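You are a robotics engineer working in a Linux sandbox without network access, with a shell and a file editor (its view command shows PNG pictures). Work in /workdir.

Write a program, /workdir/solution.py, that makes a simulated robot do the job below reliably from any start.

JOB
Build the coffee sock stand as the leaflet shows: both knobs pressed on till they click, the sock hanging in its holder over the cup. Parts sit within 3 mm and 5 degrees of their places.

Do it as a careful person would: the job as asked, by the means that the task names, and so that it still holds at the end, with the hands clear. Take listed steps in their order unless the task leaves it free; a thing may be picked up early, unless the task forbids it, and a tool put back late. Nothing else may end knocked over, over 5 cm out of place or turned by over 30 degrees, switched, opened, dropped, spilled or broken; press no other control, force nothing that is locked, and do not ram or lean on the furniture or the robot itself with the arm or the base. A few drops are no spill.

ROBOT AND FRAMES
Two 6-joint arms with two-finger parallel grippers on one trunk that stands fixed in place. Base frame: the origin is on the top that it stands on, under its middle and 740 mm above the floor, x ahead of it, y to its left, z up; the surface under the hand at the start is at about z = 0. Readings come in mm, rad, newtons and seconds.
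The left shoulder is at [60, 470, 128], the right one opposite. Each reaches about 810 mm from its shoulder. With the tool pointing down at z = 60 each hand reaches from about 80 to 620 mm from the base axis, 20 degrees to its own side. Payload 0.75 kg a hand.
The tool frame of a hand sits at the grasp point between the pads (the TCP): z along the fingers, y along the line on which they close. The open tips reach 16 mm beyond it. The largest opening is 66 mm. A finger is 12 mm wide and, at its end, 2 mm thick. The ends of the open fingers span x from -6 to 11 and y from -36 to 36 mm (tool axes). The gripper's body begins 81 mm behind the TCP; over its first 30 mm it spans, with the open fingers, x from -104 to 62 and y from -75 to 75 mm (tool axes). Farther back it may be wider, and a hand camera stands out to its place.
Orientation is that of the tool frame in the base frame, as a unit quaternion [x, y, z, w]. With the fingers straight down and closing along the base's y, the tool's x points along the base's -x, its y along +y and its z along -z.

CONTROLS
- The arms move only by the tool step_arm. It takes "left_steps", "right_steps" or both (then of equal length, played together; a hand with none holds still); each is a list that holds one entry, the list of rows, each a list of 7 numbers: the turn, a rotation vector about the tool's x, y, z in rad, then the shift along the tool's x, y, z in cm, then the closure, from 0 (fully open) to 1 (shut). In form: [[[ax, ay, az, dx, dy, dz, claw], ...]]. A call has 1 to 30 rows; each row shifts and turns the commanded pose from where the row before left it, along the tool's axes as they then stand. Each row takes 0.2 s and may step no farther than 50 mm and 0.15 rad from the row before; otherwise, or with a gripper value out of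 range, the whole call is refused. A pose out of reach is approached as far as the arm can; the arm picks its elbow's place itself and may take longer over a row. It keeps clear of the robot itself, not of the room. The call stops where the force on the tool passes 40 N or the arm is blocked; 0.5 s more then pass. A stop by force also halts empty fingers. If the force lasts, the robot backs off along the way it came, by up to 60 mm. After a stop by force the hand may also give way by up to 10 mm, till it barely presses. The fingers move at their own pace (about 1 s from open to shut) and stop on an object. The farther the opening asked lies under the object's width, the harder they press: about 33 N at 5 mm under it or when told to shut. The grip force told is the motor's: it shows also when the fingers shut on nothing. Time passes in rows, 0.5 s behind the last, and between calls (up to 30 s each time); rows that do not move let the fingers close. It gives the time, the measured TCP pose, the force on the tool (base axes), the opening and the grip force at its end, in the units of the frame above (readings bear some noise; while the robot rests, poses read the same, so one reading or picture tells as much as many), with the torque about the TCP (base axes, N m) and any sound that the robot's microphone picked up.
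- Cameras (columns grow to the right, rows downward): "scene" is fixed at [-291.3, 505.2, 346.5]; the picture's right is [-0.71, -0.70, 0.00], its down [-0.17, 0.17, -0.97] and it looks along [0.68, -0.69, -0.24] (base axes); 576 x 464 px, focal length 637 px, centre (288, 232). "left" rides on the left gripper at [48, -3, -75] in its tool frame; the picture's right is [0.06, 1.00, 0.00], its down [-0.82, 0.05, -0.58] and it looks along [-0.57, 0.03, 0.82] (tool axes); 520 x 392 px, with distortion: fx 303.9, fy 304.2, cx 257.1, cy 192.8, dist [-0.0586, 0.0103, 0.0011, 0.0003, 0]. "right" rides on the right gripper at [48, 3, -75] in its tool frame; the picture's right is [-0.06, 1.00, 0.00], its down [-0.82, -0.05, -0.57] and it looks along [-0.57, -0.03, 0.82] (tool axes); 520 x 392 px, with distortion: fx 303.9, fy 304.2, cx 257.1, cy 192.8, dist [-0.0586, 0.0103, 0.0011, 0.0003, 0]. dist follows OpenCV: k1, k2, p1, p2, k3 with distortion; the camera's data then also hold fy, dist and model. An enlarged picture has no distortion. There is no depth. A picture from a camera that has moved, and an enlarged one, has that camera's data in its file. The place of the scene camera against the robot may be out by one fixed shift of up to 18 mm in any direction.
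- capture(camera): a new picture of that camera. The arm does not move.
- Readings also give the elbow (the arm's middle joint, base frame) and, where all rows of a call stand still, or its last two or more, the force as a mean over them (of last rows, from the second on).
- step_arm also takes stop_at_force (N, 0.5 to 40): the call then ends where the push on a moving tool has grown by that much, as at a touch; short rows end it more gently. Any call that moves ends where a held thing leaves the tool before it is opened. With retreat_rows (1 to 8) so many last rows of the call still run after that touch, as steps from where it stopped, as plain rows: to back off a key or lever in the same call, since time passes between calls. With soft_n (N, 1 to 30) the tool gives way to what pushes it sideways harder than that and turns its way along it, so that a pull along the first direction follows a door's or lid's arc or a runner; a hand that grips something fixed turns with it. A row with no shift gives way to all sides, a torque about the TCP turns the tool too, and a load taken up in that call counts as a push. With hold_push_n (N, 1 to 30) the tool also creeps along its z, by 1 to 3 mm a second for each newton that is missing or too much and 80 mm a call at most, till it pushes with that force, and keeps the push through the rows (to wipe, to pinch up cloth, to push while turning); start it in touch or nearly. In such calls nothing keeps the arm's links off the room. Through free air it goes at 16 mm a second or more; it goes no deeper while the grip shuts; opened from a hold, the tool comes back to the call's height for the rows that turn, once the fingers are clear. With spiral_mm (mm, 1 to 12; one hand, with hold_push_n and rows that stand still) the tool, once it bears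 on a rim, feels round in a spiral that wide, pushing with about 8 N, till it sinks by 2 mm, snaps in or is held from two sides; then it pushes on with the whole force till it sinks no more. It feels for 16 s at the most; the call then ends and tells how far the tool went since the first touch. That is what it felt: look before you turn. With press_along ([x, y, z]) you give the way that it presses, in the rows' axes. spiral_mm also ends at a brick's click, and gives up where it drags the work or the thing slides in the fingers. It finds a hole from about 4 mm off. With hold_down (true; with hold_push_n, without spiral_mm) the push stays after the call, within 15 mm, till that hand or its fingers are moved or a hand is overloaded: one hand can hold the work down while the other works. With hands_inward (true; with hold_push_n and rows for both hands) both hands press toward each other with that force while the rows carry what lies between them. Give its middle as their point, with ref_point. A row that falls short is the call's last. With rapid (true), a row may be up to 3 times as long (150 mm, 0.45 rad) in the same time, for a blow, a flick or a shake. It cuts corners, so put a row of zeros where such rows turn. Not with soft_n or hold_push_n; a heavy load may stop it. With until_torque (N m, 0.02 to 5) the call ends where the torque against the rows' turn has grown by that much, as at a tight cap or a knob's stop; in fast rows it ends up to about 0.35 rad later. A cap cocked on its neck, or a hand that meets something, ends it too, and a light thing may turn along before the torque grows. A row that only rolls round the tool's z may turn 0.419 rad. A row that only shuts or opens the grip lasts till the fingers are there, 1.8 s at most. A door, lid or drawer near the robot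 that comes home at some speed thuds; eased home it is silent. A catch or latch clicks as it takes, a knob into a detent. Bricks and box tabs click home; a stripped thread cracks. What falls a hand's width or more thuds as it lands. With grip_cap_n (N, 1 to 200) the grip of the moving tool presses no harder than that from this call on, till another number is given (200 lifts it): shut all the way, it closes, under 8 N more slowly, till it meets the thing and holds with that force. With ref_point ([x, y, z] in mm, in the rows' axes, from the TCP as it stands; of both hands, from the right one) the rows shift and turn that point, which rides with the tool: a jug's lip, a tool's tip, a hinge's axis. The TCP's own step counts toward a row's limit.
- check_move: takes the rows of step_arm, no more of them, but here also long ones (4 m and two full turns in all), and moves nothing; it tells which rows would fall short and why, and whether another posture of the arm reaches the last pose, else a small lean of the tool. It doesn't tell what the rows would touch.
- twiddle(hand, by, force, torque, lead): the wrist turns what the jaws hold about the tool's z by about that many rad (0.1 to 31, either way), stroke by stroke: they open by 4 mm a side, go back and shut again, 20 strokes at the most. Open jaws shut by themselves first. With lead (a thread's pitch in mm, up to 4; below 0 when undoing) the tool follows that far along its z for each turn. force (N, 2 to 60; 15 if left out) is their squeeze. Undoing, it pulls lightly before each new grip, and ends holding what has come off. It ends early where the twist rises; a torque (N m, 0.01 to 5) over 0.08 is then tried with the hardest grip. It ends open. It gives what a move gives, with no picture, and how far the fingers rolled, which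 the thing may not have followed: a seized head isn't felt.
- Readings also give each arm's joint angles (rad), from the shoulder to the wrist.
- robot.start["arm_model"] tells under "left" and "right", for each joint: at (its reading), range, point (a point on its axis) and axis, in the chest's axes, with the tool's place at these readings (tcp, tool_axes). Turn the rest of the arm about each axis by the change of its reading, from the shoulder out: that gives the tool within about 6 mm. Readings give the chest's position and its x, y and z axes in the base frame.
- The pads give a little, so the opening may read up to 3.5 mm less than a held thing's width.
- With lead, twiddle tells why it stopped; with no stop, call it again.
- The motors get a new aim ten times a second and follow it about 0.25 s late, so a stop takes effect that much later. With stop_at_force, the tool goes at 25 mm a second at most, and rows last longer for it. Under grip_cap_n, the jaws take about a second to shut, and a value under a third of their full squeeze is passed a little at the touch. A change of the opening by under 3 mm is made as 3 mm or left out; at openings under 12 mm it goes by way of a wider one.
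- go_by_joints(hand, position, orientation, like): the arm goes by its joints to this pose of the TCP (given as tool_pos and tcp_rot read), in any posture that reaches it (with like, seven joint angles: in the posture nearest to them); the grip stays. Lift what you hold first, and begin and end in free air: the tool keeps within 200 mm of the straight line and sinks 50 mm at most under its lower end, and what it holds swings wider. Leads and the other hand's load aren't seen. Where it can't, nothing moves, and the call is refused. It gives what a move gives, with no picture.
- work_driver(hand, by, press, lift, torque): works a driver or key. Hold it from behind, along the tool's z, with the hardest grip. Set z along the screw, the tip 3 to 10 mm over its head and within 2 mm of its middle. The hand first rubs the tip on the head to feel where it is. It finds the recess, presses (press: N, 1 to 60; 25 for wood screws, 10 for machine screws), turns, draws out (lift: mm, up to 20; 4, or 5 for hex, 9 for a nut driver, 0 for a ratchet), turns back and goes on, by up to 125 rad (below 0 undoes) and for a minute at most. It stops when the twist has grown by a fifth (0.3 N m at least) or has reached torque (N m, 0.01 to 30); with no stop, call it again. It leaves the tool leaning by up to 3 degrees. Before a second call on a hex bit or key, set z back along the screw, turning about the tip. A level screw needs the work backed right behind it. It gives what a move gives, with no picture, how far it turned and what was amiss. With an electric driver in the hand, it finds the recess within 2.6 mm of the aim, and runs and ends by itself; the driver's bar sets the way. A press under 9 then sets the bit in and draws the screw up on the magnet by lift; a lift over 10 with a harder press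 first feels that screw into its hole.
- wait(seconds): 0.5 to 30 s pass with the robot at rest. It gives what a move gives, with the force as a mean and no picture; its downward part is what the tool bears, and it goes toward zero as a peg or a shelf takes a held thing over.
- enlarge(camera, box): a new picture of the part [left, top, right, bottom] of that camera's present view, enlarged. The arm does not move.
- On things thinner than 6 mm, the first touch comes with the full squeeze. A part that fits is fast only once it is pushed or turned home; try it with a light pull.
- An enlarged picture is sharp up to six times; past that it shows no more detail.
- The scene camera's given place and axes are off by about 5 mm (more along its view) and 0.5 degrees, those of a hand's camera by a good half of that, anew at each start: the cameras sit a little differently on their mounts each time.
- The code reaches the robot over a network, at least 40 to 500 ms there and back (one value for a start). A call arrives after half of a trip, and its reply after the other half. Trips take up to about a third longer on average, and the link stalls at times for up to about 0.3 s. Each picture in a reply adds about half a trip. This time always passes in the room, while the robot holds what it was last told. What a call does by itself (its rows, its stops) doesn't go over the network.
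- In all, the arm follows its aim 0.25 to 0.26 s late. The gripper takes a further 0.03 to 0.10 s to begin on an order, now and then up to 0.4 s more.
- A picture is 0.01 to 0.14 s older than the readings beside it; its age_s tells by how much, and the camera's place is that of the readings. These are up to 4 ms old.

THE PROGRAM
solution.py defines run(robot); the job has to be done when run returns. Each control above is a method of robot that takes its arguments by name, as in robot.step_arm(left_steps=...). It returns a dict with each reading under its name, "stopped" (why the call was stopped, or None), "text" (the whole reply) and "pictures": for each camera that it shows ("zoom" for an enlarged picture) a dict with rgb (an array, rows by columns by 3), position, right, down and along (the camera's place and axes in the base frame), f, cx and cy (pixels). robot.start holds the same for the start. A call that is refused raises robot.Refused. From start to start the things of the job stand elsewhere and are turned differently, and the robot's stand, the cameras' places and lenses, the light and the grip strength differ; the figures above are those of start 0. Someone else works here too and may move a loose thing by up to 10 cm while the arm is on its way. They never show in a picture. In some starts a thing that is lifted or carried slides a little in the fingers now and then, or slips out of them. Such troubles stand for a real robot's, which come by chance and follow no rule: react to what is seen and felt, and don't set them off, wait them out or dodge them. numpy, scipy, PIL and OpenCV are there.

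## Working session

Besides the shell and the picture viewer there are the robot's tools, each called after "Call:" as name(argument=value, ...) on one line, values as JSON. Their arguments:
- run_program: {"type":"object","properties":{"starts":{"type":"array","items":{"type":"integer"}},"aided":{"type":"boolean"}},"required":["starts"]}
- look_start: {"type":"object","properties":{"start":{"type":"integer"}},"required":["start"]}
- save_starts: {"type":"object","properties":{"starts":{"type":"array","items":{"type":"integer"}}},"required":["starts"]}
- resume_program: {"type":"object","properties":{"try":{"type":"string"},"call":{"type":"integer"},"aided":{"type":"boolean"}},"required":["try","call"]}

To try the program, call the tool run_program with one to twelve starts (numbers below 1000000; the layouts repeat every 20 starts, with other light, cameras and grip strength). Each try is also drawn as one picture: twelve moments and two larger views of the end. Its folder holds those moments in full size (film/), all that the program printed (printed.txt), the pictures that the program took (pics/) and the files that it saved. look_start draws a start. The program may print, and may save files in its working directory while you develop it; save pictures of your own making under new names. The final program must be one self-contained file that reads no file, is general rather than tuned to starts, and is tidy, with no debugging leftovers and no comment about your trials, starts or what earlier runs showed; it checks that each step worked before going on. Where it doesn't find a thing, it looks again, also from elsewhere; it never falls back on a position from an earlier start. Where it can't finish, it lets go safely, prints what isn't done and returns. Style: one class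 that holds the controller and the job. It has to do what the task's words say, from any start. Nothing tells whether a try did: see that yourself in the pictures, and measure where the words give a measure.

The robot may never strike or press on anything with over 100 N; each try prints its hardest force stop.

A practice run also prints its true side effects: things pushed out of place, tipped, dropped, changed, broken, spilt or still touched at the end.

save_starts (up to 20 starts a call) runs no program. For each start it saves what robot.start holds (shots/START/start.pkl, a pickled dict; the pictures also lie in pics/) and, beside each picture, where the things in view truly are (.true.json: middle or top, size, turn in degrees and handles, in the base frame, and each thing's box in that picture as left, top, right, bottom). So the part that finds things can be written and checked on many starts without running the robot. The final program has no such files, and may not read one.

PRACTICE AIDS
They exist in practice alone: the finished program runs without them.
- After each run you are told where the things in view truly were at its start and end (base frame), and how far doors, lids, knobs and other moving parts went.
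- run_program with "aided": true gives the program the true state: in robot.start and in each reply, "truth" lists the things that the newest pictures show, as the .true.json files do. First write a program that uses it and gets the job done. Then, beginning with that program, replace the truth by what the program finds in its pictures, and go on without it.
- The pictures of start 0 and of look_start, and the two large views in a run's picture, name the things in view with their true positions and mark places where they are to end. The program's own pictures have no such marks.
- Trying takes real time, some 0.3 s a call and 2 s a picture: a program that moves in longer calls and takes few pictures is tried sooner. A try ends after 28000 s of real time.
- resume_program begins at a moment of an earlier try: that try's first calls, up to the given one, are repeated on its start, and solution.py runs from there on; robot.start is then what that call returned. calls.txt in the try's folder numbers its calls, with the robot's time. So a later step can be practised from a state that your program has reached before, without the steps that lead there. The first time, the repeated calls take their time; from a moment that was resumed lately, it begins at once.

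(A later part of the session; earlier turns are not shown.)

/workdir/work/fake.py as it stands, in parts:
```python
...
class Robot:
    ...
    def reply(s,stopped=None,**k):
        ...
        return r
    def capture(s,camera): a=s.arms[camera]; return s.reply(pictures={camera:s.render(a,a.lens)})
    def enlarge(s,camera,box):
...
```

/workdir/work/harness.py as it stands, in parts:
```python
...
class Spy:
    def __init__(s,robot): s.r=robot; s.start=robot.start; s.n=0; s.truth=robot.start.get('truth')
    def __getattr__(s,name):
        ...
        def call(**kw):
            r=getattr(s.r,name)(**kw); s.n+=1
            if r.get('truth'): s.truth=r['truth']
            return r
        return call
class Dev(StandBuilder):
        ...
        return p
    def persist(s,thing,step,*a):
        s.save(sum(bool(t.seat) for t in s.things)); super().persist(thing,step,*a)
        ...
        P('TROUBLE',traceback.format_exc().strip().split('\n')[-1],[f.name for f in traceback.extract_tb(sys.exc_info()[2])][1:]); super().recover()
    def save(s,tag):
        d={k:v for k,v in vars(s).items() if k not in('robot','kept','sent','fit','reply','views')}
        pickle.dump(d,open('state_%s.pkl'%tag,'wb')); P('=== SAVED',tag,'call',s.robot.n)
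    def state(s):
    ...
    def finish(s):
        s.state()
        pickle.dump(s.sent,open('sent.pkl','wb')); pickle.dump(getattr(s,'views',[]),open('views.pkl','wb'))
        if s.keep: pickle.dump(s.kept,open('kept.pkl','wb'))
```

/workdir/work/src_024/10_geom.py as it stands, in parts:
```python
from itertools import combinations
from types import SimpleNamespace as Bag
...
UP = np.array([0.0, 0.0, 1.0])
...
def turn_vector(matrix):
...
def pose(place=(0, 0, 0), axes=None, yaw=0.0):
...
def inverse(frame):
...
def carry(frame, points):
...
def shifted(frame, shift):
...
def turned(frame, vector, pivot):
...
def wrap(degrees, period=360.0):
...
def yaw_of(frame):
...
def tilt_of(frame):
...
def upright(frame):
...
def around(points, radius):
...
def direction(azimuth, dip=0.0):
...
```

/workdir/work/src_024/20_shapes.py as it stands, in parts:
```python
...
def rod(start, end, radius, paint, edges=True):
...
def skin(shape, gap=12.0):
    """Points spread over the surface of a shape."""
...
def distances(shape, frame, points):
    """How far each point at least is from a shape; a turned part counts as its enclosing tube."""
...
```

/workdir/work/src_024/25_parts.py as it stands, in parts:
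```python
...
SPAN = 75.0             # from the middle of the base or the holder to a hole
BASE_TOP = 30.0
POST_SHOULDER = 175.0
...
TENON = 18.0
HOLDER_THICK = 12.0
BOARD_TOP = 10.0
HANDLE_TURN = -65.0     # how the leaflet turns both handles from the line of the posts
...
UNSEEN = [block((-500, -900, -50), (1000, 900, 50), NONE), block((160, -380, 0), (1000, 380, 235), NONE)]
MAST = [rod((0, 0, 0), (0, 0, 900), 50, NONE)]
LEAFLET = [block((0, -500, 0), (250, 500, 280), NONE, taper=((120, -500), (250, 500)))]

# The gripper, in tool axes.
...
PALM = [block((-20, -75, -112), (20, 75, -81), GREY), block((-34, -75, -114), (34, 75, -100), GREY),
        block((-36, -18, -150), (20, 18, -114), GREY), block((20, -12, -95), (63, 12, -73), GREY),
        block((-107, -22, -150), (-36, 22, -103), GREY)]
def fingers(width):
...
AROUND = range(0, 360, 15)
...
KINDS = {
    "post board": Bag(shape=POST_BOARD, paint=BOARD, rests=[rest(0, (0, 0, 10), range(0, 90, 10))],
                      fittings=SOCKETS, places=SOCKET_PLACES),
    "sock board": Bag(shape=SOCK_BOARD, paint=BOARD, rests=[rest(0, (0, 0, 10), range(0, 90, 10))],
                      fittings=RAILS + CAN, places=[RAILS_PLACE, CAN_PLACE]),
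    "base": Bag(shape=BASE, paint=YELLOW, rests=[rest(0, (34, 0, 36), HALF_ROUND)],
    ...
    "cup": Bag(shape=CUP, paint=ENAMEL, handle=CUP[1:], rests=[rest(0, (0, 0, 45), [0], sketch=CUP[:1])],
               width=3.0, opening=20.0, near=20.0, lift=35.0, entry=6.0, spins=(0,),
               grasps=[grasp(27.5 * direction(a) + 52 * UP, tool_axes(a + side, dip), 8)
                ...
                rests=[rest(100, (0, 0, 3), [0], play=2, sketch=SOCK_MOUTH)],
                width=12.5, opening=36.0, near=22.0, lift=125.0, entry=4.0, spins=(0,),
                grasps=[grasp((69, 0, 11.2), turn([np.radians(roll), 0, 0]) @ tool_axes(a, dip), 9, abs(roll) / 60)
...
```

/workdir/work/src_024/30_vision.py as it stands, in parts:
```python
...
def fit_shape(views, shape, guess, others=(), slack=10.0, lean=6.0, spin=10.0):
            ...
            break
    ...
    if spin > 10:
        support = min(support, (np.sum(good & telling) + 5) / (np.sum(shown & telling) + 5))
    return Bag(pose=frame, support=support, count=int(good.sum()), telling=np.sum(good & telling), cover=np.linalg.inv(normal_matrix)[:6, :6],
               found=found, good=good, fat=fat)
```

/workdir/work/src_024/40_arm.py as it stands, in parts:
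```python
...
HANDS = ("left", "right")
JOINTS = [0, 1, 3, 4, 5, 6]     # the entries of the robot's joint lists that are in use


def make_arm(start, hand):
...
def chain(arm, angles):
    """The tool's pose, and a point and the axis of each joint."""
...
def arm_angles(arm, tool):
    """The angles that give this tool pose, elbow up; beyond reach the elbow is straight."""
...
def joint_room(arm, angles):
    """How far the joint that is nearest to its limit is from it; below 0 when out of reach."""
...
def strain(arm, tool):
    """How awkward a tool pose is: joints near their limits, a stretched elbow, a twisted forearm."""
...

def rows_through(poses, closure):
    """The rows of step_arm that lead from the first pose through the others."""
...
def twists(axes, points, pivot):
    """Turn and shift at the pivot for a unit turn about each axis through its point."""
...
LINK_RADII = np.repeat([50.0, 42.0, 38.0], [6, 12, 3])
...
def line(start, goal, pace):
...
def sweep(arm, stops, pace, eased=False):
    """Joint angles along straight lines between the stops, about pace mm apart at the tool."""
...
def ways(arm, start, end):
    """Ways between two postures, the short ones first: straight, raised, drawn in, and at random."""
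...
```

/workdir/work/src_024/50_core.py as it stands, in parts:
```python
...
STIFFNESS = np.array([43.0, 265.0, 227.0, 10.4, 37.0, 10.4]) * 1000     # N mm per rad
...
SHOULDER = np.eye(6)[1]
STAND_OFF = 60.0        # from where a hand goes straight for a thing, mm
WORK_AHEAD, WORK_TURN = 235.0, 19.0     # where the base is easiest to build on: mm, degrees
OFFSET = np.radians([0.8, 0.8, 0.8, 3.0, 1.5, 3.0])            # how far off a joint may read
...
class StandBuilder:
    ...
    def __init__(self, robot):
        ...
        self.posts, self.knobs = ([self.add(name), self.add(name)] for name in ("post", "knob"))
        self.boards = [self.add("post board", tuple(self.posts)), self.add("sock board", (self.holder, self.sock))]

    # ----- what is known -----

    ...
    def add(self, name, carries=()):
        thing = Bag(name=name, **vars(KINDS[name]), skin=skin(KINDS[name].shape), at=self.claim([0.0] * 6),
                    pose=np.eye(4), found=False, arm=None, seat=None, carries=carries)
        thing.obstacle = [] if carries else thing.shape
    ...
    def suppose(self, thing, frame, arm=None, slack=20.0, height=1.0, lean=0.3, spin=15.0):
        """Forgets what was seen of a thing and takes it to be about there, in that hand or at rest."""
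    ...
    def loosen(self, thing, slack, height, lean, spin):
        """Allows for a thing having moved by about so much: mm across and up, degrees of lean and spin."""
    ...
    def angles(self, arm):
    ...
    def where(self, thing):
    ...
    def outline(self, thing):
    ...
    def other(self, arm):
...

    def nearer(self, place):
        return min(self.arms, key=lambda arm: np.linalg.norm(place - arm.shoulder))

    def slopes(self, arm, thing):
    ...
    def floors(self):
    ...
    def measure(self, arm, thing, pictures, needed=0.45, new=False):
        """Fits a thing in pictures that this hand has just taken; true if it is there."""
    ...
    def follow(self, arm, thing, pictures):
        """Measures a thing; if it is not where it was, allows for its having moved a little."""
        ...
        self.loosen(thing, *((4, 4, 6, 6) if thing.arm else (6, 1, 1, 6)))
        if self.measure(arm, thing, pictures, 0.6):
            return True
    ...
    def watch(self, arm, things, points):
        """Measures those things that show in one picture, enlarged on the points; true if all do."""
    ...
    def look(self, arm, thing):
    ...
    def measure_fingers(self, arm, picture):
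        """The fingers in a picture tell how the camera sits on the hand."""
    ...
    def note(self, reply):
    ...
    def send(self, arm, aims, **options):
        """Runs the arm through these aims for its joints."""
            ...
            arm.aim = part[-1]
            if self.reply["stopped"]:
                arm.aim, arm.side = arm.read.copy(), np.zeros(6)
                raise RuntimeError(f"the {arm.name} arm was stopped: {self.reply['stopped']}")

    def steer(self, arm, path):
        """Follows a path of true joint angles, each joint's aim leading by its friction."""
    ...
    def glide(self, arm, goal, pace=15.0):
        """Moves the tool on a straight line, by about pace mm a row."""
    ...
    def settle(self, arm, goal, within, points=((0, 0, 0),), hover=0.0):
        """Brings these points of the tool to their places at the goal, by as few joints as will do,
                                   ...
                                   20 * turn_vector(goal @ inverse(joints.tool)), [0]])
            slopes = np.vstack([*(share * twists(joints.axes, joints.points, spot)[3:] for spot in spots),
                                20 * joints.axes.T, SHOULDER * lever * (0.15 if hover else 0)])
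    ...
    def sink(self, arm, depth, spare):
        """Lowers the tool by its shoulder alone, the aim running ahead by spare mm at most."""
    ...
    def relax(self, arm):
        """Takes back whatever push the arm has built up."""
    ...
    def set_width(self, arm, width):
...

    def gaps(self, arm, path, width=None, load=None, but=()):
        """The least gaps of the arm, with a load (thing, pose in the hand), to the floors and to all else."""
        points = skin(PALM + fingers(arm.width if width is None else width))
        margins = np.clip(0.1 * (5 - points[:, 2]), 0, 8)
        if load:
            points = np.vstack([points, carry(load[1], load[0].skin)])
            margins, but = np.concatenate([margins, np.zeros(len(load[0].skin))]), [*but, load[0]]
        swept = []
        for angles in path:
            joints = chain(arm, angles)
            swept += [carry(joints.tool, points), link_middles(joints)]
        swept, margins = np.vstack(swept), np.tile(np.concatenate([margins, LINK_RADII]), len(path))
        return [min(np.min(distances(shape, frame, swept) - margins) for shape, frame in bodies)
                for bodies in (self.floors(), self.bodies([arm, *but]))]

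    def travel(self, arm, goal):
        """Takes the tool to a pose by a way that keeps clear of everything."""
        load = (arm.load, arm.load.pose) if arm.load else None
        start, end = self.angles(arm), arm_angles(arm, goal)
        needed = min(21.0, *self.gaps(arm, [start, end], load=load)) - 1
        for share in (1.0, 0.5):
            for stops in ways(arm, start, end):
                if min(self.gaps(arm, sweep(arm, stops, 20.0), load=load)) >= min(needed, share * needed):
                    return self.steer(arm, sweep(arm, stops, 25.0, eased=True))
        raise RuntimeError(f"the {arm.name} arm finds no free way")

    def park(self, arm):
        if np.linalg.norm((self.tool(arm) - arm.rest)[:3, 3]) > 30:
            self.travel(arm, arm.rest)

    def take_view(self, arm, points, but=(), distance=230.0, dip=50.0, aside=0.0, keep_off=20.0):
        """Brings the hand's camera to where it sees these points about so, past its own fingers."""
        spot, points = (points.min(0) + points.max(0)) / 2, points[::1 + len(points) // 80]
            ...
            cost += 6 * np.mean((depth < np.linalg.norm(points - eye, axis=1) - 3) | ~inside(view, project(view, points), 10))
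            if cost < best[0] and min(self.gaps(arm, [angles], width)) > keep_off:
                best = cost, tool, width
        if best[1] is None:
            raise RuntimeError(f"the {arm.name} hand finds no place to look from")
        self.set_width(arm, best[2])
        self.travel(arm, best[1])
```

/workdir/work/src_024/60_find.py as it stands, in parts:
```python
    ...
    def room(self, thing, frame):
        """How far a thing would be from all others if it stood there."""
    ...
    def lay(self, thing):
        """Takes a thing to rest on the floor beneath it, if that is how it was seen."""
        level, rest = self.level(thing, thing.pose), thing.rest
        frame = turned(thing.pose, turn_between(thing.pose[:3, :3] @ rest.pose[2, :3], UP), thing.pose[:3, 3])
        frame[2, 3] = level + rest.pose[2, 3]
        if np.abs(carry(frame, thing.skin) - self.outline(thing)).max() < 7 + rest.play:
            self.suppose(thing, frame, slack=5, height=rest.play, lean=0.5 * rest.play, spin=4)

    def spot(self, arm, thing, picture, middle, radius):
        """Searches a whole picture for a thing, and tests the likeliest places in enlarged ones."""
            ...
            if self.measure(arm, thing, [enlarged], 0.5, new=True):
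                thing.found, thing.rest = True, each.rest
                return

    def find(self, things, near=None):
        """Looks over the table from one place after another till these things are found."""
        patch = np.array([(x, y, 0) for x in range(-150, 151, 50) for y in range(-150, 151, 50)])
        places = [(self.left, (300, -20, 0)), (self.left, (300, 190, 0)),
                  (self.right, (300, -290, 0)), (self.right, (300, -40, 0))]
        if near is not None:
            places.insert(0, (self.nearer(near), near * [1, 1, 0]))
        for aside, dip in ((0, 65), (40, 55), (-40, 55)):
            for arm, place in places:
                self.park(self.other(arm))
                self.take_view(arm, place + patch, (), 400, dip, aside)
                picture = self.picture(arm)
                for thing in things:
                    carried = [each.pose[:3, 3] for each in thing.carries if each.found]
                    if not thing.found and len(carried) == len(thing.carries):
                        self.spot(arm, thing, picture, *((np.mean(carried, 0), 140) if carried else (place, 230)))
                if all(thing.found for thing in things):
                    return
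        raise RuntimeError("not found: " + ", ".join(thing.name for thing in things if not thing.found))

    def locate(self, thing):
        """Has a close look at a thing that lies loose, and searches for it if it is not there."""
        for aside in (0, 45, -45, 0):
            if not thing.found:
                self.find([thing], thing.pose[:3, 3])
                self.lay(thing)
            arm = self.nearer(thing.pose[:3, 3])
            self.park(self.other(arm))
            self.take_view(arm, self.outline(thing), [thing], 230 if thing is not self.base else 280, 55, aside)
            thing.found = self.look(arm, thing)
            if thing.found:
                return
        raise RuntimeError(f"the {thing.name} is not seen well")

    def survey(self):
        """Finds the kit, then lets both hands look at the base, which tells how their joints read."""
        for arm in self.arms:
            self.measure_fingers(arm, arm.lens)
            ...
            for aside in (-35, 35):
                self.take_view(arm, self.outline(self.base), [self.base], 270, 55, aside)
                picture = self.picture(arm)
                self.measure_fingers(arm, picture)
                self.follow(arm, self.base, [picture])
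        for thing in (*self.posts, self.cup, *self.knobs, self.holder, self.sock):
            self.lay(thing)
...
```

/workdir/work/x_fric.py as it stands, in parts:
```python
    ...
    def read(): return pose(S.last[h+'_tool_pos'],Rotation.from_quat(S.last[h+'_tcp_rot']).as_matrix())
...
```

View /tmp/a.png

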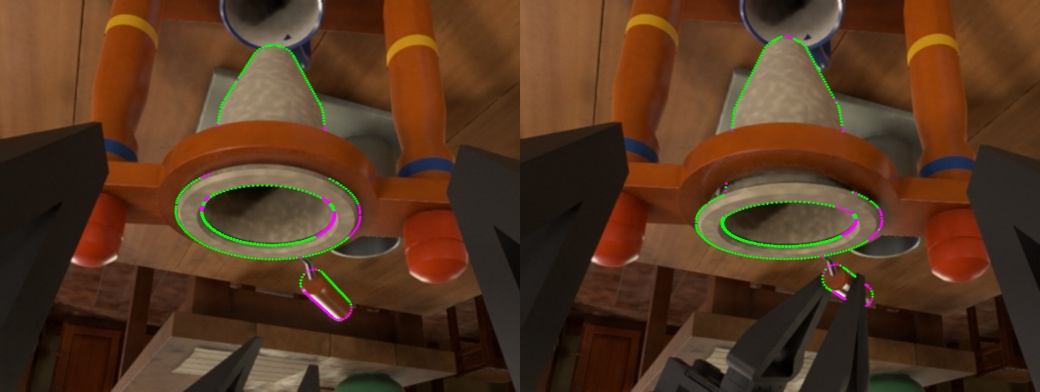

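```bash
cd /workdir/work; python - <<'EOF'
import re
def sub(f,a,b,n=1):
    s=open(f).read(); assert s.count(a)>=1,(f,a); open(f,'w').write(s.replace(a,b) if n==0 else s.replace(a,b,n))
P='src/25_parts.py'; V='src/30_vision.py'; C='src/50_core.py'; F='src/60_find.py'
sub(P,"MAST = [rod((0, 0, 0), (0, 0, 900), 50, NONE)]\n","MAST = [rod((0, 0, 0), (0, 0, 900), 50, NONE)]\nARM_FOOT = [rod((0, 0, 0), (0, 0, 108), 97, NONE), rod((0, 0, 0), (0, 0, 400), 60, NONE)]\n")
sub(P,"width=3.0, opening=20.0","width=4.8, opening=20.0")
sub(P,"lift=125.0, entry=4.0","lift=125.0, entry=2.0")
sub(V,"support = min(support, (np.sum(good & telling) + 5) / (np.sum(shown & telling) + 5))","support = min(support, 1.25 * (np.sum(good & telling) + 4) / (np.sum(shown & telling) + 5))")
sub(V,"""    return Bag(pose=frame, support=support, count=int(good.sum()), telling=np.sum(good & telling), cover=np.linalg.inv(normal_matrix)[:6, :6],
               found=found, good=good, fat=fat)""","""    return Bag(pose=frame, support=support, count=int(good.sum()), telling=np.sum(good & telling),
               cover=np.linalg.inv(normal_matrix)[:6, :6], found=found, good=good, fat=fat)""")
sub(C,"""            if self.reply["stopped"]:
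                arm.aim, arm.side = arm.read.copy(), np.zeros(6)
                raise RuntimeError(f"the {arm.name} arm was stopped: {self.reply['stopped']}")
""","""            if self.reply["stopped"] or "out of reach" in self.reply["text"] or np.abs(arm.aim - arm.read).max() > 0.4:
                arm.aim, arm.side = arm.read.copy(), np.zeros(6)
                raise RuntimeError(f"the {arm.name} arm was stopped: {self.reply['stopped'] or 'it fell short'}")

    def reaches(self, arm, path):
        \"\"\"Whether the robot would follow this path of true joint angles to its end.\"\"\"
        aims = np.array(path[::-1 - len(path) // 30][::-1]) + arm.aim - self.angles(arm)
        rows = rows_through([chain(arm, aim).tool for aim in (arm.aim, *aims)], arm.closure)
        return "short" not in self.robot.check_move(**{f"{arm.name}_steps": [rows]})["text"]
""")
sub(C,"""            slopes = np.vstack([*(share * twists""","""            if np.linalg.norm(miss) > 35:
                raise RuntimeError(f"the {arm.name} hand is far from its aim")
            slopes = np.vstack([*(share * twists""")
s=open(C).read()
a=s.index("    def gaps("); b=s.index("    def park(")
s=s[:a]+'''    def gaps(self, arm, path, width=None, load=None, but=()):
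        """The least gaps of the arm, with a load (thing, pose in the hand), to the floors,
        to what stands on them, and to the arm's own foot."""
        points = skin(PALM + fingers(arm.width if width is None else width))
        margins = np.clip(0.1 * (5 - points[:, 2]), 0, 8)
        if load:
            points = np.vstack([points, carry(load[1], load[0].skin)])
            margins, but = np.concatenate([margins, np.zeros(len(load[0].skin))]), [*but, load[0]]
        postures = [chain(arm, angles) for angles in path]
        hand = np.vstack([carry(joints.tool, points) for joints in postures])
        swept = np.vstack([hand, *map(link_middles, postures)])
        margins = np.concatenate([np.tile(margins, len(path)), np.tile(LINK_RADII, len(path))])
        return np.array([*(min(np.min(distances(shape, frame, swept) - margins) for shape, frame in bodies)
                           for bodies in (self.floors(), self.bodies([arm, *but]))),
                         distances(ARM_FOOT, pose(arm.shoulder * [1, 1, 0]), hand).min()])

    def travel(self, arm, goal):
        """Takes the tool to a pose by a way that keeps clear of everything."""
        load = (arm.load, arm.load.pose) if arm.load else None
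        start, end = self.angles(arm), arm_angles(arm, goal)
        needed = np.minimum([21, 21, 12], self.gaps(arm, [start, end], load=load)) - 1
        clear = (sweep(arm, stops, 25.0, eased=True) for share in (1.0, 0.5) for stops in ways(arm, start, end)
                 if np.all(self.gaps(arm, sweep(arm, stops, 20.0), load=load) >= np.minimum(needed, share * needed)))
        for path in islice(clear, 5 if joint_room(arm, end) > -0.09 else 0):
            if self.reaches(arm, path):
                return self.steer(arm, path)
        raise RuntimeError(f"the {arm.name} arm finds no free way")

'''+s[b:]
s=s.replace("if cost < best[0] and min(self.gaps(arm, [angles], width)) > keep_off:","if cost < best[0] and self.gaps(arm, [angles], width).min() > keep_off:")
s=s.replace('''    def nearer(self, place):
        return min(self.arms, key=lambda arm: np.linalg.norm(place - arm.shoulder))
''','''    def free_arms(self, place):
        """The arms with an empty hand, the one nearer to this place first."""
        return sorted((arm for arm in self.arms if not arm.load), key=lambda arm: np.linalg.norm(place - arm.shoulder))
''')
s=s.replace('''        self.boards = [self.add("post board", tuple(self.posts)), self.add("sock board", (self.holder, self.sock))]
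''','''        self.boards = [self.add("post board", tuple(self.posts)), self.add("sock board", (self.holder, self.sock))]
        self.steps, self.stand_in_doubt = [], False
''')
s=s.replace("if self.measure(arm, thing, pictures, 0.6):","if self.measure(arm, thing, pictures, 0.55):")
open(C,'w').write(s)
sub('src/10_geom.py',"from itertools import combinations","from itertools import combinations, islice")
s=open(F).read()
a=s.index("    def find("); b=s.index("    def survey(")
s=s[:a]+'''    def find(self, things, near=None):
        """Looks over the table from one place after another till these things are found."""
        patch = np.array([(x, y, 0) for x in range(-150, 151, 50) for y in range(-150, 151, 50)])
        places = [(self.left, (300, -20, 0)), (self.left, (300, 190, 0)),
                  (self.right, (300, -290, 0)), (self.right, (300, -40, 0))]
        if near is not None:
            places.insert(0, (self.free_arms(near)[0], near * [1, 1, 0]))
        for aside, dip in ((0, 65), (40, 55), (-40, 55)):
            for arm, place in places:
                self.park(self.other(arm))
                if arm.load or not self.take_view(arm, place + patch, (), 400, dip, aside):
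                    continue
                picture = self.picture(arm)
                for thing in things:
                    carried = [each.pose[:3, 3] for each in thing.carries if each.found]
                    if not thing.found and len(carried) == len(thing.carries):
                        self.spot(arm, thing, picture, *((np.mean(carried, 0), 140) if carried else (place, 230)))
                if all(thing.found for thing in things):
                    return
        raise RuntimeError("not found: " + ", ".join(thing.name for thing in things if not thing.found))

    def locate(self, thing):
        """Has a close look at a thing that is in no hand, and searches for it if it is not there."""
        for aside in (0, 45, -45, 0):
            if not thing.found:
                self.find([thing], thing.pose[:3, 3])
                self.lay(thing)
            for arm in self.free_arms(thing.pose[:3, 3]):
                self.park(self.other(arm))
                if self.take_view(arm, self.outline(thing), [thing], 280 if thing is self.base else 230, 55, aside):
                    thing.found = self.look(arm, thing)
                    if thing.found and (not self.lay(thing) or self.look(arm, thing)):
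                        return
                    break
        raise RuntimeError(f"the {thing.name} is not seen well")

'''+s[b:]
s=s.replace('''        """Takes a thing to rest on the floor beneath it, if that is how it was seen."""
        level, rest''','''        """Takes a newly found thing to rest on the floor beneath it, if that is how it was seen."""
        level, rest''')
s=s.replace('''        if np.abs(carry(frame, thing.skin) - self.outline(thing)).max() < 7 + rest.play:
            self.suppose(thing, frame, slack=5, height=rest.play, lean=0.5 * rest.play, spin=4)
''','''        if thing.laid or not np.abs(carry(frame, thing.skin) - self.outline(thing)).max() < 7 + rest.play:
            return False
        self.suppose(thing, frame, slack=5, height=rest.play, lean=0.5 * rest.play, spin=4)
        thing.laid = True
        return True
''')
s=s.replace("thing.found, thing.rest = True, each.rest","thing.found, thing.laid, thing.rest = True, False, each.rest")
s=s.replace('''                self.take_view(arm, self.outline(self.base), [self.base], 270, 55, aside)
                picture = self.picture(arm)
                self.measure_fingers(arm, picture)
                self.follow(arm, self.base, [picture])
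''','''                if self.take_view(arm, self.outline(self.base), [self.base], 270, 55, aside):
                    picture = self.picture(arm)
                    self.measure_fingers(arm, picture)
                    self.follow(arm, self.base, [picture])
''')
open(F,'w').write(s)
sub(C,'''        if best[1] is None:
            raise RuntimeError(f"the {arm.name} hand finds no place to look from")
        self.set_width(arm, best[2])
        self.travel(arm, best[1])
''','''        if best[1] is not None:
            self.set_width(arm, best[2])
            self.travel(arm, best[1])
        return best[1] is not None
''')
sub(C,'''"""Brings the hand's camera to where it sees these points about so, past its own fingers."""''','''"""Brings the hand's camera to where it sees these points about so, past its own fingers;
        false if there is no such place."""''')
EOF
cat > src/70_hands.py <<'EOF'
    # ----- taking and setting down -----

    def risk(self, arm, thing, tool, lift):
        """How close the hand comes to other things when it takes or leaves a thing in this pose."""
        path = [arm_angles(arm, stop) for stop in (*stops_at(tool, lift), tool @ pose((0, 0, -STAND_OFF / 2)))]
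        gaps = self.gaps(arm, path, thing.opening, but=[thing, self.other(arm)])
        return np.inf if gaps.min() < 0.3 else np.sum([0, 6, 2] * np.maximum(1 - gaps / 15, 0) ** 2)

    def plan(self, thing, start, goals, rise):
        """The easiest arm, grasp and goal for taking a thing from the start to one of the goals."""
        efforts, risks = {}, {}

        def rate(known, arm, tool, lift):
            key = (arm.name, lift, (tool.round(2) + 0.0).tobytes())
            if key not in known:
                known[key] = effort(arm, tool, lift) if known is efforts else self.risk(arm, thing, tool, lift)
            return known[key]

        choices = []
        for arm in self.free_arms(start[:3, 3]):
            for hold in thing.grasps:
                take = (arm, start @ hold.pose, thing.lift)
                if rate(efforts, *take) < np.inf:
                    for goal in goals:
                        put = (arm, goal @ hold.pose, rise)
                        choices.append((hold.cost + 0.6 * rate(efforts, *take) + rate(efforts, *put), take, put, hold, goal))
        best = Bag(cost=np.inf)
        for cost, take, put, hold, goal in sorted(choices, key=lambda each: each[0]):
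            if cost >= best.cost:
                break
            cost += rate(risks, *take)
            if cost < best.cost and cost + rate(risks, *put) < best.cost:
                best = Bag(cost=cost + rate(risks, *put), arm=take[0], hold=hold.pose, goal=goal)
        return best

    def stop_over(self, thing, goals, rise):
        """The best plan for setting a thing down turned, so that the next grasp takes it to a goal."""
        best, middle = Bag(total=np.inf), self.outline(thing).mean(0)
        for shift in ((0, 0, 0), *(30 * direction(a) for a in range(0, 360, 90))):
            for spin in range(0, 360, 30):
                via = shifted(turned(thing.pose, np.radians(spin) * UP, middle), shift)
                if self.room(thing, via) > 12 and self.level(thing, via, 5) == self.level(thing, thing.pose):
                    onward = self.plan(thing, via, goals, rise).cost
                    if onward < best.total:
                        first = self.plan(thing, thing.pose, [via], thing.lift)
                        first.total = first.cost + onward
                        best = min(best, first, key=lambda each: each.total)
            if best.total < 4:
                break
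        return best

    def take(self, arm, thing, hold):
        """Grips a thing and lifts it free."""
        self.park(self.other(arm))
        self.set_width(arm, thing.opening)
        expected = self.outline(thing)
        self.travel(arm, thing.pose @ hold @ pose((0, 0, -STAND_OFF)))
        if not self.look(arm, thing) or np.abs(self.outline(thing) - expected).max() > 20:
            raise RuntimeError(f"the {thing.name} is no longer where it was")
        self.glide(arm, thing.pose @ hold @ pose((0, 0, -thing.near - 3)))
        if not self.look(arm, thing):
            self.draw_back(arm, thing)
            raise RuntimeError(f"the {thing.name} is no longer where it was")
        self.settle(arm, thing.pose @ hold @ pose((0, 0, -thing.near)), 2.0)
        self.glide(arm, thing.pose @ hold @ pose((0, 0, -2)), 5)
        self.settle(arm, thing.pose @ hold, 1.5)
        self.set_width(arm, 0)
        self.relax(arm)
        if not self.gripped(arm, thing):
            self.draw_back(arm, thing)
            raise RuntimeError(f"the fingers missed the {thing.name}")
        held = inverse(self.tool(arm)) @ thing.pose
        held[1, 3] -= carry(held, hold[:3, 3])[1]
        thing.home, thing.seat, arm.load = thing.pose, None, thing
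        self.suppose(thing, self.tool(arm) @ held, arm, slack=1.5, height=1.5, lean=2, spin=3)
        top = shifted(self.tool(arm), thing.lift * UP)
        self.glide(arm, top, 8)
        if self.tool(arm)[2, 3] < top[2, 3] - 5:
            self.glide(arm, top, 8)
        self.check_hold(arm)

    def gripped(self, arm, thing):
        return arm.width > 2.5 and abs(arm.width - thing.width) < 4.5

    def check_hold(self, arm):
        """Makes sure that the load is still in the fingers, and measures how it sits there."""
        thing = arm.load
        if arm.width < 2.5:
            raise RuntimeError(f"the {thing.name} has slipped out of the fingers")
        self.loosen(thing, 0.3, 0.3, 0.3, 0.3)
        if not self.look(arm, thing):
            known = self.cover.copy()
            self.loosen(thing, 6, 6, 12, 12)
            if not self.look(arm, thing):
                self.cover = known

    def draw_back(self, arm, thing):
        """Opens the fingers and takes them back along their length, as far as the arm reaches."""
        self.set_width(arm, thing.opening)
        goals = [self.tool(arm) @ pose((0, 0, -back)) for back in np.arange(STAND_OFF, 0, -10)]
        self.glide(arm, next((goal for goal in goals if joint_room(arm, arm_angles(arm, goal)) > 0), goals[-1]), 10)

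    def let_go(self, arm, frame):
        """Opens the fingers on a load that now rests there, and draws the hand back."""
        thing = arm.load
        self.relax(arm)
        arm.load = None
        self.suppose(thing, frame, slack=1.5, height=1.0, lean=0.7, spin=3)
        self.draw_back(arm, thing)

    def lower(self, arm, frame):
        """Lowers the load till it rests about there, and lets it go."""
        thing = arm.load
        self.sink(arm, self.where(thing)[2, 3] - frame[2, 3] + 2, 4)
        now = self.where(thing)
        spin = turn_vector(now @ inverse(frame)) * UP
        self.let_go(arm, shifted(turned(frame, spin, frame[:3, 3]), (now - frame)[:3, 3] * [1, 1, 0]))
        self.loosen(thing, 3, 0, 0, 3)

    def set_down(self, arm, frame):
        thing = arm.load
        self.travel(arm, shifted(frame, thing.lift * UP) @ inverse(thing.pose))
        self.check_hold(arm)
        over = shifted(frame, (thing.entry + 5) * UP) @ inverse(thing.pose)
        self.glide(arm, over, 8)
        self.settle(arm, over, 1.0, [thing.pose[:3, 3]])
        self.glide(arm, shifted(frame, 5 * UP) @ inverse(thing.pose), 4)
        self.lower(arm, frame)

    def press(self, arm):
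        """Pushes straight down, harder and harder, till there is a click."""
        joints, start = chain(arm, self.angles(arm)), arm.aim
        per_newton = -twists(joints.axes, joints.points, joints.tool[:3, 3])[5] / STIFFNESS
        for force in range(4, 37, 3):
            if self.clicked():
                break
            try:
                self.send(arm, list(np.linspace(arm.aim, start + force * per_newton, 4)[1:]))
            except RuntimeError:
                break
            drift = (self.tool(arm) - joints.tool)[:3, 3] * [1, 1, 0]
            start = start + 0.7 * (arm_angles(arm, shifted(self.tool(arm), -drift)) - self.angles(arm))
        self.relax(arm)

    def clicked(self):
        return "snap" in self.heard or "click" in self.heard

    def recover(self):
        """Brings the empty hands clear after a mishap; a load that is still in its hand stays there."""
        for arm in self.arms:
            self.relax(arm)
            if arm.load and arm.width < 2.5:
                thing, arm.load = arm.load, None
                self.suppose(thing, self.where(thing))
                thing.found = False
                self.draw_back(arm, thing)
        for arm in self.arms:
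            if not arm.load:
                self.park(arm)

EOF
cat > src/80_job.py <<'EOF'
    # ----- the job -----

    def place(self, seat):
        """Where a part is to rest: its place on the base, shifted as the parts that guide it are."""
        base = upright(self.base.pose) @ pose(yaw=0 if abs(wrap(yaw_of(self.base.pose) - WORK_TURN)) < 90 else 180)
        goal, guides = base @ seat.pose, [each for each in seat.on if each.name == seat.on[0].name and each.seat]
        for guide in guides:
            level = UP * (seat.pose[2, 3] - guide.seat.pose[2, 3])
            goal = shifted(goal, (carry(guide.pose, level) - carry(base @ guide.seat.pose, level)) / len(guides))
        return goal

    def misfit(self, thing, seat):
        """How far a thing is beside and over its place (mm), and how far it leans and is turned (degrees)."""
        off = inverse(self.place(seat)) @ self.where(thing)
        spin = 0.0 if thing.spins == AROUND else abs(wrap(yaw_of(off), 360 / len(thing.spins)))
        return Bag(beside=np.hypot(off[0, 3], off[1, 3]), over=np.max((carry(off, seat.keys) - seat.keys)[:, 2]),
                   lean=tilt_of(off), spin=spin)

    def sits(self, thing, seat):
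        misfit = self.misfit(thing, seat)
        return misfit.beside < seat.leeway and misfit.over < 2.8 and misfit.lean < 4 and misfit.spin < 3.5

    def zone(self, thing, seat, frames):
        """The points that matter of a part in these poses and of what it is to rest on."""
        points = np.vstack([carry(frame, thing.skin) for frame in frames] + [self.outline(each) for each in seat.on])
        return points[np.linalg.norm(points[:, None] - carry(self.place(seat), seat.keys), axis=2).min(1) < seat.zone]

    def inspect(self, thing, seat):
        """Measures a part against what it rests on, with each free hand's camera; true if it sits well."""
        seen = False
        self.loosen(thing, 1, 1, 1, 2)
        for arm in self.free_arms(thing.pose[:3, 3]):
            self.park(self.other(arm))
            zone = self.zone(thing, seat, [thing.pose])
            if self.take_view(arm, zone, [thing, *seat.on], seat.distance, seat.dip + 10):
                picture = self.picture(arm, around(zone, 10))
                seen |= [self.follow(arm, each, [picture]) for each in (*seat.on, thing)][-1]
        return seen and self.sits(thing, seat)

    def seat_load(self, arm, seat, spin):
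        """Lines the load up over its place, with the other hand looking on, and lowers it in."""
        thing, eye = arm.load, self.other(arm)

        def over(height):
            return shifted(self.place(seat) @ pose(yaw=spin), height * UP)

        def goal(height):
            return over(height) @ inverse(thing.pose)

        self.heard = ""
        self.travel(arm, goal(seat.rise))
        self.check_hold(arm)
        zone = self.zone(thing, seat, [over(0), over(thing.entry + 12)])
        self.take_view(eye, zone, [thing, *seat.on], seat.distance, seat.dip, keep_off=35)
        zoom = around(zone, 10)
        for _ in range(6):
            if not any([self.watch(hand, seat.on, zoom) for hand in (eye, arm)]):
                self.stand_in_doubt = True
                raise RuntimeError(f"the place for the {thing.name} is not seen")
            self.glide(arm, goal(thing.entry + 12), 8)
            self.watch(arm, [*seat.on, thing], zoom)
            self.watch(eye, [*seat.on, thing], zoom)
            for _ in range(4):
                met = self.settle(arm, goal(thing.entry), seat.within, carry(thing.pose, seat.keys), hover=7)
                before = carry(self.where(thing), seat.keys)
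                self.watch(eye, [thing], zoom)
                if met and np.abs(carry(self.where(thing), seat.keys) - before)[:, :2].max() < seat.within:
                    break
            self.sink(arm, self.misfit(thing, seat).over - max(thing.entry - 6, 0.5), 9 if thing.entry > 6 else 3)
            self.loosen(thing, 0.3, 1.0, 0.3, 0.3)
            self.watch(eye, [thing], zoom)
            if self.misfit(thing, seat).over < max(thing.entry - 3, 4) and thing.name == "knob":
                self.press(arm)
            if self.clicked() if thing.name == "knob" else self.misfit(thing, seat).over < max(thing.entry - 3, 4):
                break
            self.relax(arm)
            self.glide(arm, goal(thing.entry + 25), 8)
            self.check_hold(arm)
        else:
            raise RuntimeError(f"the {thing.name} does not go into its place")
        if thing.name == "knob":
            thing.seat = seat
        elif self.misfit(thing, seat).over > 4:
            self.glide(arm, goal(1), 4)
            self.sink(arm, self.misfit(thing, seat).over + 1.5, 5)
            self.watch(eye, [thing], zoom)
        self.let_go(arm, over(0))
        self.loosen(thing, 0.5, 2, 1, 1)
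        self.watch(eye, seat.on, zoom)
        if self.watch(eye, [thing], zoom) and self.sits(thing, seat):
            thing.seat = seat

    def install(self, thing, seat):
        """One try at bringing a part to its place, from wherever it is."""
        for arm in self.arms:
            if arm.load and arm.load is not thing:
                self.set_down(arm, arm.load.home)
        if not thing.arm:
            self.locate(thing)
            if thing.name != "knob" and self.misfit(thing, seat).beside < 8 and self.inspect(thing, seat):
                thing.seat = seat
                return
            goals = [self.place(seat) @ pose(yaw=spin) for spin in thing.spins]
            plan = self.plan(thing, thing.pose, goals, seat.rise)
            first = self.stop_over(thing, goals, seat.rise) if plan.cost > 7 else Bag(total=np.inf)
            if first.total + 2 < plan.cost:
                self.take(first.arm, thing, first.hold)
                return self.set_down(first.arm, first.goal)
            if plan.cost == np.inf:
                raise RuntimeError(f"no way to take the {thing.name} to its place")
            self.take(plan.arm, thing, plan.hold)
        arm = thing.arm
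        tools = {spin: self.place(seat) @ pose(yaw=spin) @ inverse(thing.pose) for spin in thing.spins}
        cost, spin = min((min(effort(arm, tool, seat.rise), 99) + min(self.risk(arm, thing, tool, seat.rise), 15), spin)
                         for spin, tool in tools.items())
        if cost >= 99:
            return self.set_down(arm, thing.home)
        self.seat_load(arm, seat, spin)
        for each in (self.other(arm), arm):
            self.park(each)

    def board_gap(self, frame):
        """How far the base would be from the boards if it stood there."""
        points = carry(frame, self.base.skin) * [1, 1, 0] + UP * BOARD_TOP / 2
        return min(distances(board.shape, board.pose, points).min() for board in self.boards)

    def set_base(self, base, seat):
        """One try at sliding the base between the boards, to where both hands reach all round it."""
        if base.arm:
            self.lower(base.arm, pose(self.where(base)[:3, 3] * [1, 1, 0], yaw=yaw_of(self.where(base))))
        self.locate(base)
        start = pose(base.pose[:3, 3] * [1, 1, 0], yaw=yaw_of(base.pose))
        yaw = yaw_of(start) + wrap(WORK_TURN - yaw_of(start), 180)
        goal = max((pose((WORK_AHEAD, y, 0), yaw=yaw) for y in range(-160, 161, 5)), key=self.board_gap)
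        if np.abs(carry(start, base.skin) - carry(goal, base.skin)).max() < 18:
            base.seat = seat
            return
        vias = [start[:3, 3], *(goal[:3, 3] + (x, y, 0) for x in (0, -40, 40, 80, 120) for y in range(-30, 31, 10))]
        routes = [[start, pose(via, start[:3, :3]), pose(via, goal[:3, :3]), goal] for via in vias]

        def cost(route):
            frames = [frame for a, b in zip(route, route[1:]) for frame in line(a, b, 20.0)]
            return sum(0.5 + max(0.0, 12 - self.board_gap(frame)) ** 2 / 20 for frame in frames)

        route = min(routes, key=cost)
        plan = self.plan(base, base.pose, [goal], base.lift)
        if plan.cost == np.inf:
            raise RuntimeError("no way to move the base")
        self.take(plan.arm, base, plan.hold)
        for last, stop in zip(route, route[1:]):
            if not np.allclose(last, stop):
                self.glide(plan.arm, shifted(stop, base.lift * UP) @ plan.hold, 12)
                self.loosen(base, 2, 2, 2, 6)
                self.check_hold(plan.arm)
        self.lower(plan.arm, goal)

    def check_stand(self):
        """Finds the base anew, and sees whether the parts on it are still in their places."""
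        parts = [thing for thing, _ in self.steps[1:] if thing.seat]
        before = self.place(self.steps[0][1])
        self.loosen(self.base, 3, 0.5, 0.3, 2)
        self.locate(self.base)
        move = self.place(self.steps[0][1]) @ inverse(before)
        for thing in parts:
            self.suppose(thing, move @ thing.pose, slack=3, height=1, lean=1, spin=3)
        for thing in parts:
            covered = any(each is thing for other in parts for each in other.seat.on)
            if not covered and thing.name != "knob" and not self.inspect(thing, thing.seat):
                thing.seat = None
        if not parts:
            self.base.seat = None
        self.stand_in_doubt = False

    def leaflet(self):
        """The leaflet's steps: each part with its place on the base and what it rests on."""
        def seat(place, on, rise, zone, keys=((0, 0, 0),), yaw=0.0, within=0.5, leeway=3.5, distance=220.0, dip=35.0):
            return Bag(pose=pose(place, yaw=yaw), on=on, rise=rise, keys=np.array(keys, float),
                       zone=zone, within=within, leeway=leeway, distance=distance, dip=dip)

        top, ends = BASE_TOP + POST_SHOULDER, (SPAN, -SPAN)
        return [(self.base, seat((0, 0, 0), [], 0, 0)),
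                *((post, seat((x, 0, BASE_TOP), [self.base], 43, 70, [(0, 0, -TENON)]))
                  for post, x in zip(self.posts, ends)),
                (self.cup, seat((0, 0, BASE_TOP), [self.base], 31, 85, yaw=HANDLE_TURN, within=1.0)),
                (self.holder, seat((0, 0, top), self.posts, 50, 52, [(x, 0, 0) for x in ends], distance=250, dip=25)),
                *((knob, seat((x, 0, top + HOLDER_THICK), [post, self.holder], 38, 52, distance=190, dip=20))
                  for knob, post, x in zip(self.knobs, self.posts, ends)),
                (self.sock, seat((0, 0, top + HOLDER_THICK), [self.holder], 122, 105, yaw=HANDLE_TURN,
                                 within=0.8, leeway=2.2, distance=250))]

    def attempt(self, step, *details):
        """Runs a step; true if it went without a mishap."""
        try:
            step(*details)
            return True
        except (RuntimeError, self.robot.Refused) as trouble:
            print(f"Mishap: {trouble}")
            return False

    def build(self):
        """Works through the leaflet, always at the first step that is not done."""
        self.survey()
        self.steps = self.leaflet()
        while left := [(thing, seat) for thing, seat in self.steps if not thing.seat]:
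            thing, seat = left[0]
            thing.tries += 1
            if thing.tries > 10:
                return
            if self.stand_in_doubt:
                done = self.attempt(self.check_stand)
            else:
                done = self.attempt(self.set_base if thing is self.base else self.install, thing, seat)
            if not done:
                self.attempt(self.recover)
EOF
python - <<'EOF'
def sub(f,a,b):
    s=open(f).read(); assert s.count(a)>=1,(f,a); open(f,'w').write(s.replace(a,b,1))
sub('/workdir/work/src/40_arm.py','''def rows_through(''','''def stops_at(tool, lift):
    """Where the tool halts when it takes or leaves a thing in this pose."""
    return [tool, shifted(tool, lift * UP), tool @ pose((0, 0, -STAND_OFF))]


def effort(arm, tool, lift):
    return sum(share * strain(arm, stop) for share, stop in zip((1, 0.2, 0.2), stops_at(tool, lift)))


def rows_through(''')
sub('/workdir/work/src/40_arm.py','''JOINTS = [0, 1, 3, 4, 5, 6]     # the entries of the robot's joint lists that are in use
''','''JOINTS = [0, 1, 3, 4, 5, 6]     # the entries of the robot's joint lists that are in use
STAND_OFF = 60.0                # from where a hand goes straight for a thing, mm
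''')
sub('/workdir/work/src/50_core.py','''STAND_OFF = 60.0        # from where a hand goes straight for a thing, mm
''','')
sub('/workdir/work/src/50_core.py','found=False, arm=None, seat=None, carries=carries)','found=False, arm=None, seat=None, tries=0, carries=carries)')
h='/workdir/work/harness.py'
s=open(h).read()
a=s.index("    def persist("); b=s.index("    def save(")
s=s[:a]+'''    def attempt(s,step,*a):
        n=sum(bool(t.seat) for t in s.things)
        if step.__name__!='recover': s.save('%d'%s.robot.n,n)
        def wrapped(*a):
            try: step(*a)
            except (RuntimeError,s.robot.Refused):
                P('TROUBLE',traceback.format_exc().strip().split('\\n')[-1].replace('RuntimeError: ','').replace('; the commanded pose is now the measured one',''),'>'.join([f.name for f in traceback.extract_tb(sys.exc_info()[2])][1:])); raise
        return super().attempt(wrapped,*a)
'''+s[b:]
s=s.replace("def save(s,tag):","def save(s,tag,n):").replace("P('=== SAVED',tag,'call',s.robot.n)","P('=== SAVED',n,'call',s.robot.n)")
s=s.replace("""            r=getattr(s.r,name)(**kw); s.n+=1
            if r.get('truth'): s.truth=r['truth']
""","""            r=getattr(s.r,name)(**kw); s.n+=1
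            if r.get('truth'): s.truth=r['truth']; s.all.append((s.n,r['truth']))
""").replace("s.n=0; s.truth","s.n=0; s.all=[]; s.truth")
s=s.replace("        pickle.dump(s.sent,","        pickle.dump(s.robot.all,open('truth.pkl','wb')); P('DONE' if s.steps and all(t.seat for t,_ in s.steps) else 'NOT DONE')\n        pickle.dump(s.sent,")
open(h,'w').write(s)
f='/workdir/work/fake.py'
s=open(f).read()
s=s.replace("    def capture(","    def check_move(s,**k): return s.reply()\n    def capture(")
open(f,'w').write(s)
EOF
cat > x_res.py <<'EOF'
def run(robot):
    s=Dev.__new__(Dev); s.kept=[]; s.sent=[]; s.robot=Spy(robot)
    vars(s).update(pickle.load(open(STATE,'rb')))
    s.robot.n=CALL; s.heard=''
    for t in s.things:
        rest=getattr(t,'rest',None); vars(t).update(vars(KINDS[t.name])); t.skin=skin(t.shape); t.tries=0
    s.steps=s.leaflet()
    for t,seat in s.steps:
        if t.seat: t.seat=seat
    s.note(robot.start); s.survey=lambda: None
    del_survey=Dev.save
    def save(tag,n):
        d={k:v for k,v in vars(s).items() if k not in('robot','kept','sent','fit','reply','views','survey','save')}
        pickle.dump(d,open('state_%s.pkl'%tag,'wb')); P('=== SAVED',n,'call',s.robot.n)
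    s.save=save
    try: s.build()
    except Exception: P(traceback.format_exc()); print(traceback.format_exc()[-400:])
    s.finish()
EOF
cat > res.sh <<'EOF'
# usage: res.sh RUN CALL
cd /workdir/work
echo "STATE='/workdir/runs/$1/state_$2.pkl'; CALL=$2" > x_tmp.py
sh mk.sh x_tmp.py ${3:-x_res.py}
EOF
sh mk.sh x_all.py; (OMP_NUM_THREADS=1 python fake.py 0 > /tmp/o0 2>&1 &  OMP_NUM_THREADS=1 python fake.py 2 move:base:40:30:0 drop:sock:70:0 > /tmp/o2 2>&1; wait); cat /tmp/o0; echo; cat /tmp/o2; grep -h "TROUBLE\|DONE" /tmp/fk[02]/log.txt
```

```text
/workdir/solution.py:1758: RuntimeWarning: invalid value encountered in arcsin
  d=lambda T:'az %.0f dip %.0f'%(heading(T[:3,2]),np.degrees(np.arcsin(-T[2,2])))
calls 390 time 323 base [ 234. -106.    0.] -161
  post [74.9 -0.4 30.8] 30 0.0;  post [-74.8  -0.2  30.9] 0 0.0;  knob [-74.5  -0.9 217. ] -60 0.0;  knob [ 74.9  -0.3 217.7] -90 0.0;  cup [ 0.3 -1.2 30.1] 115 0.0;  holder [ -0.1  -0.4 206.4] 180 0.0;  sock [ -0.4  -0.7 217.8] 115 0.0;
EVENT drop:sock:70:0 375
Mishap: the right arm was stopped: the held thing left the tool
calls 428 time 357 base [234.  -7.   0.] 19
  post [-75.4   0.2  30.9] -164 0.0;  post [75.3 -0.  31. ] -165 0.0;  knob [ 75.5   0.2 217.7] 135 0.0;  knob [-75.3   0.4 217.9] 75 0.0;  cup [ 0.2  1.3 30.1] -65 0.0;  holder [ -0.    0.2 207. ] 0 0.0;  sock [  0.3   0.6 218.3] -65 0.0;DONE
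TROUBLE the right arm was stopped: the held thing left the tool install>take>glide>steer>send>send
DONE
```

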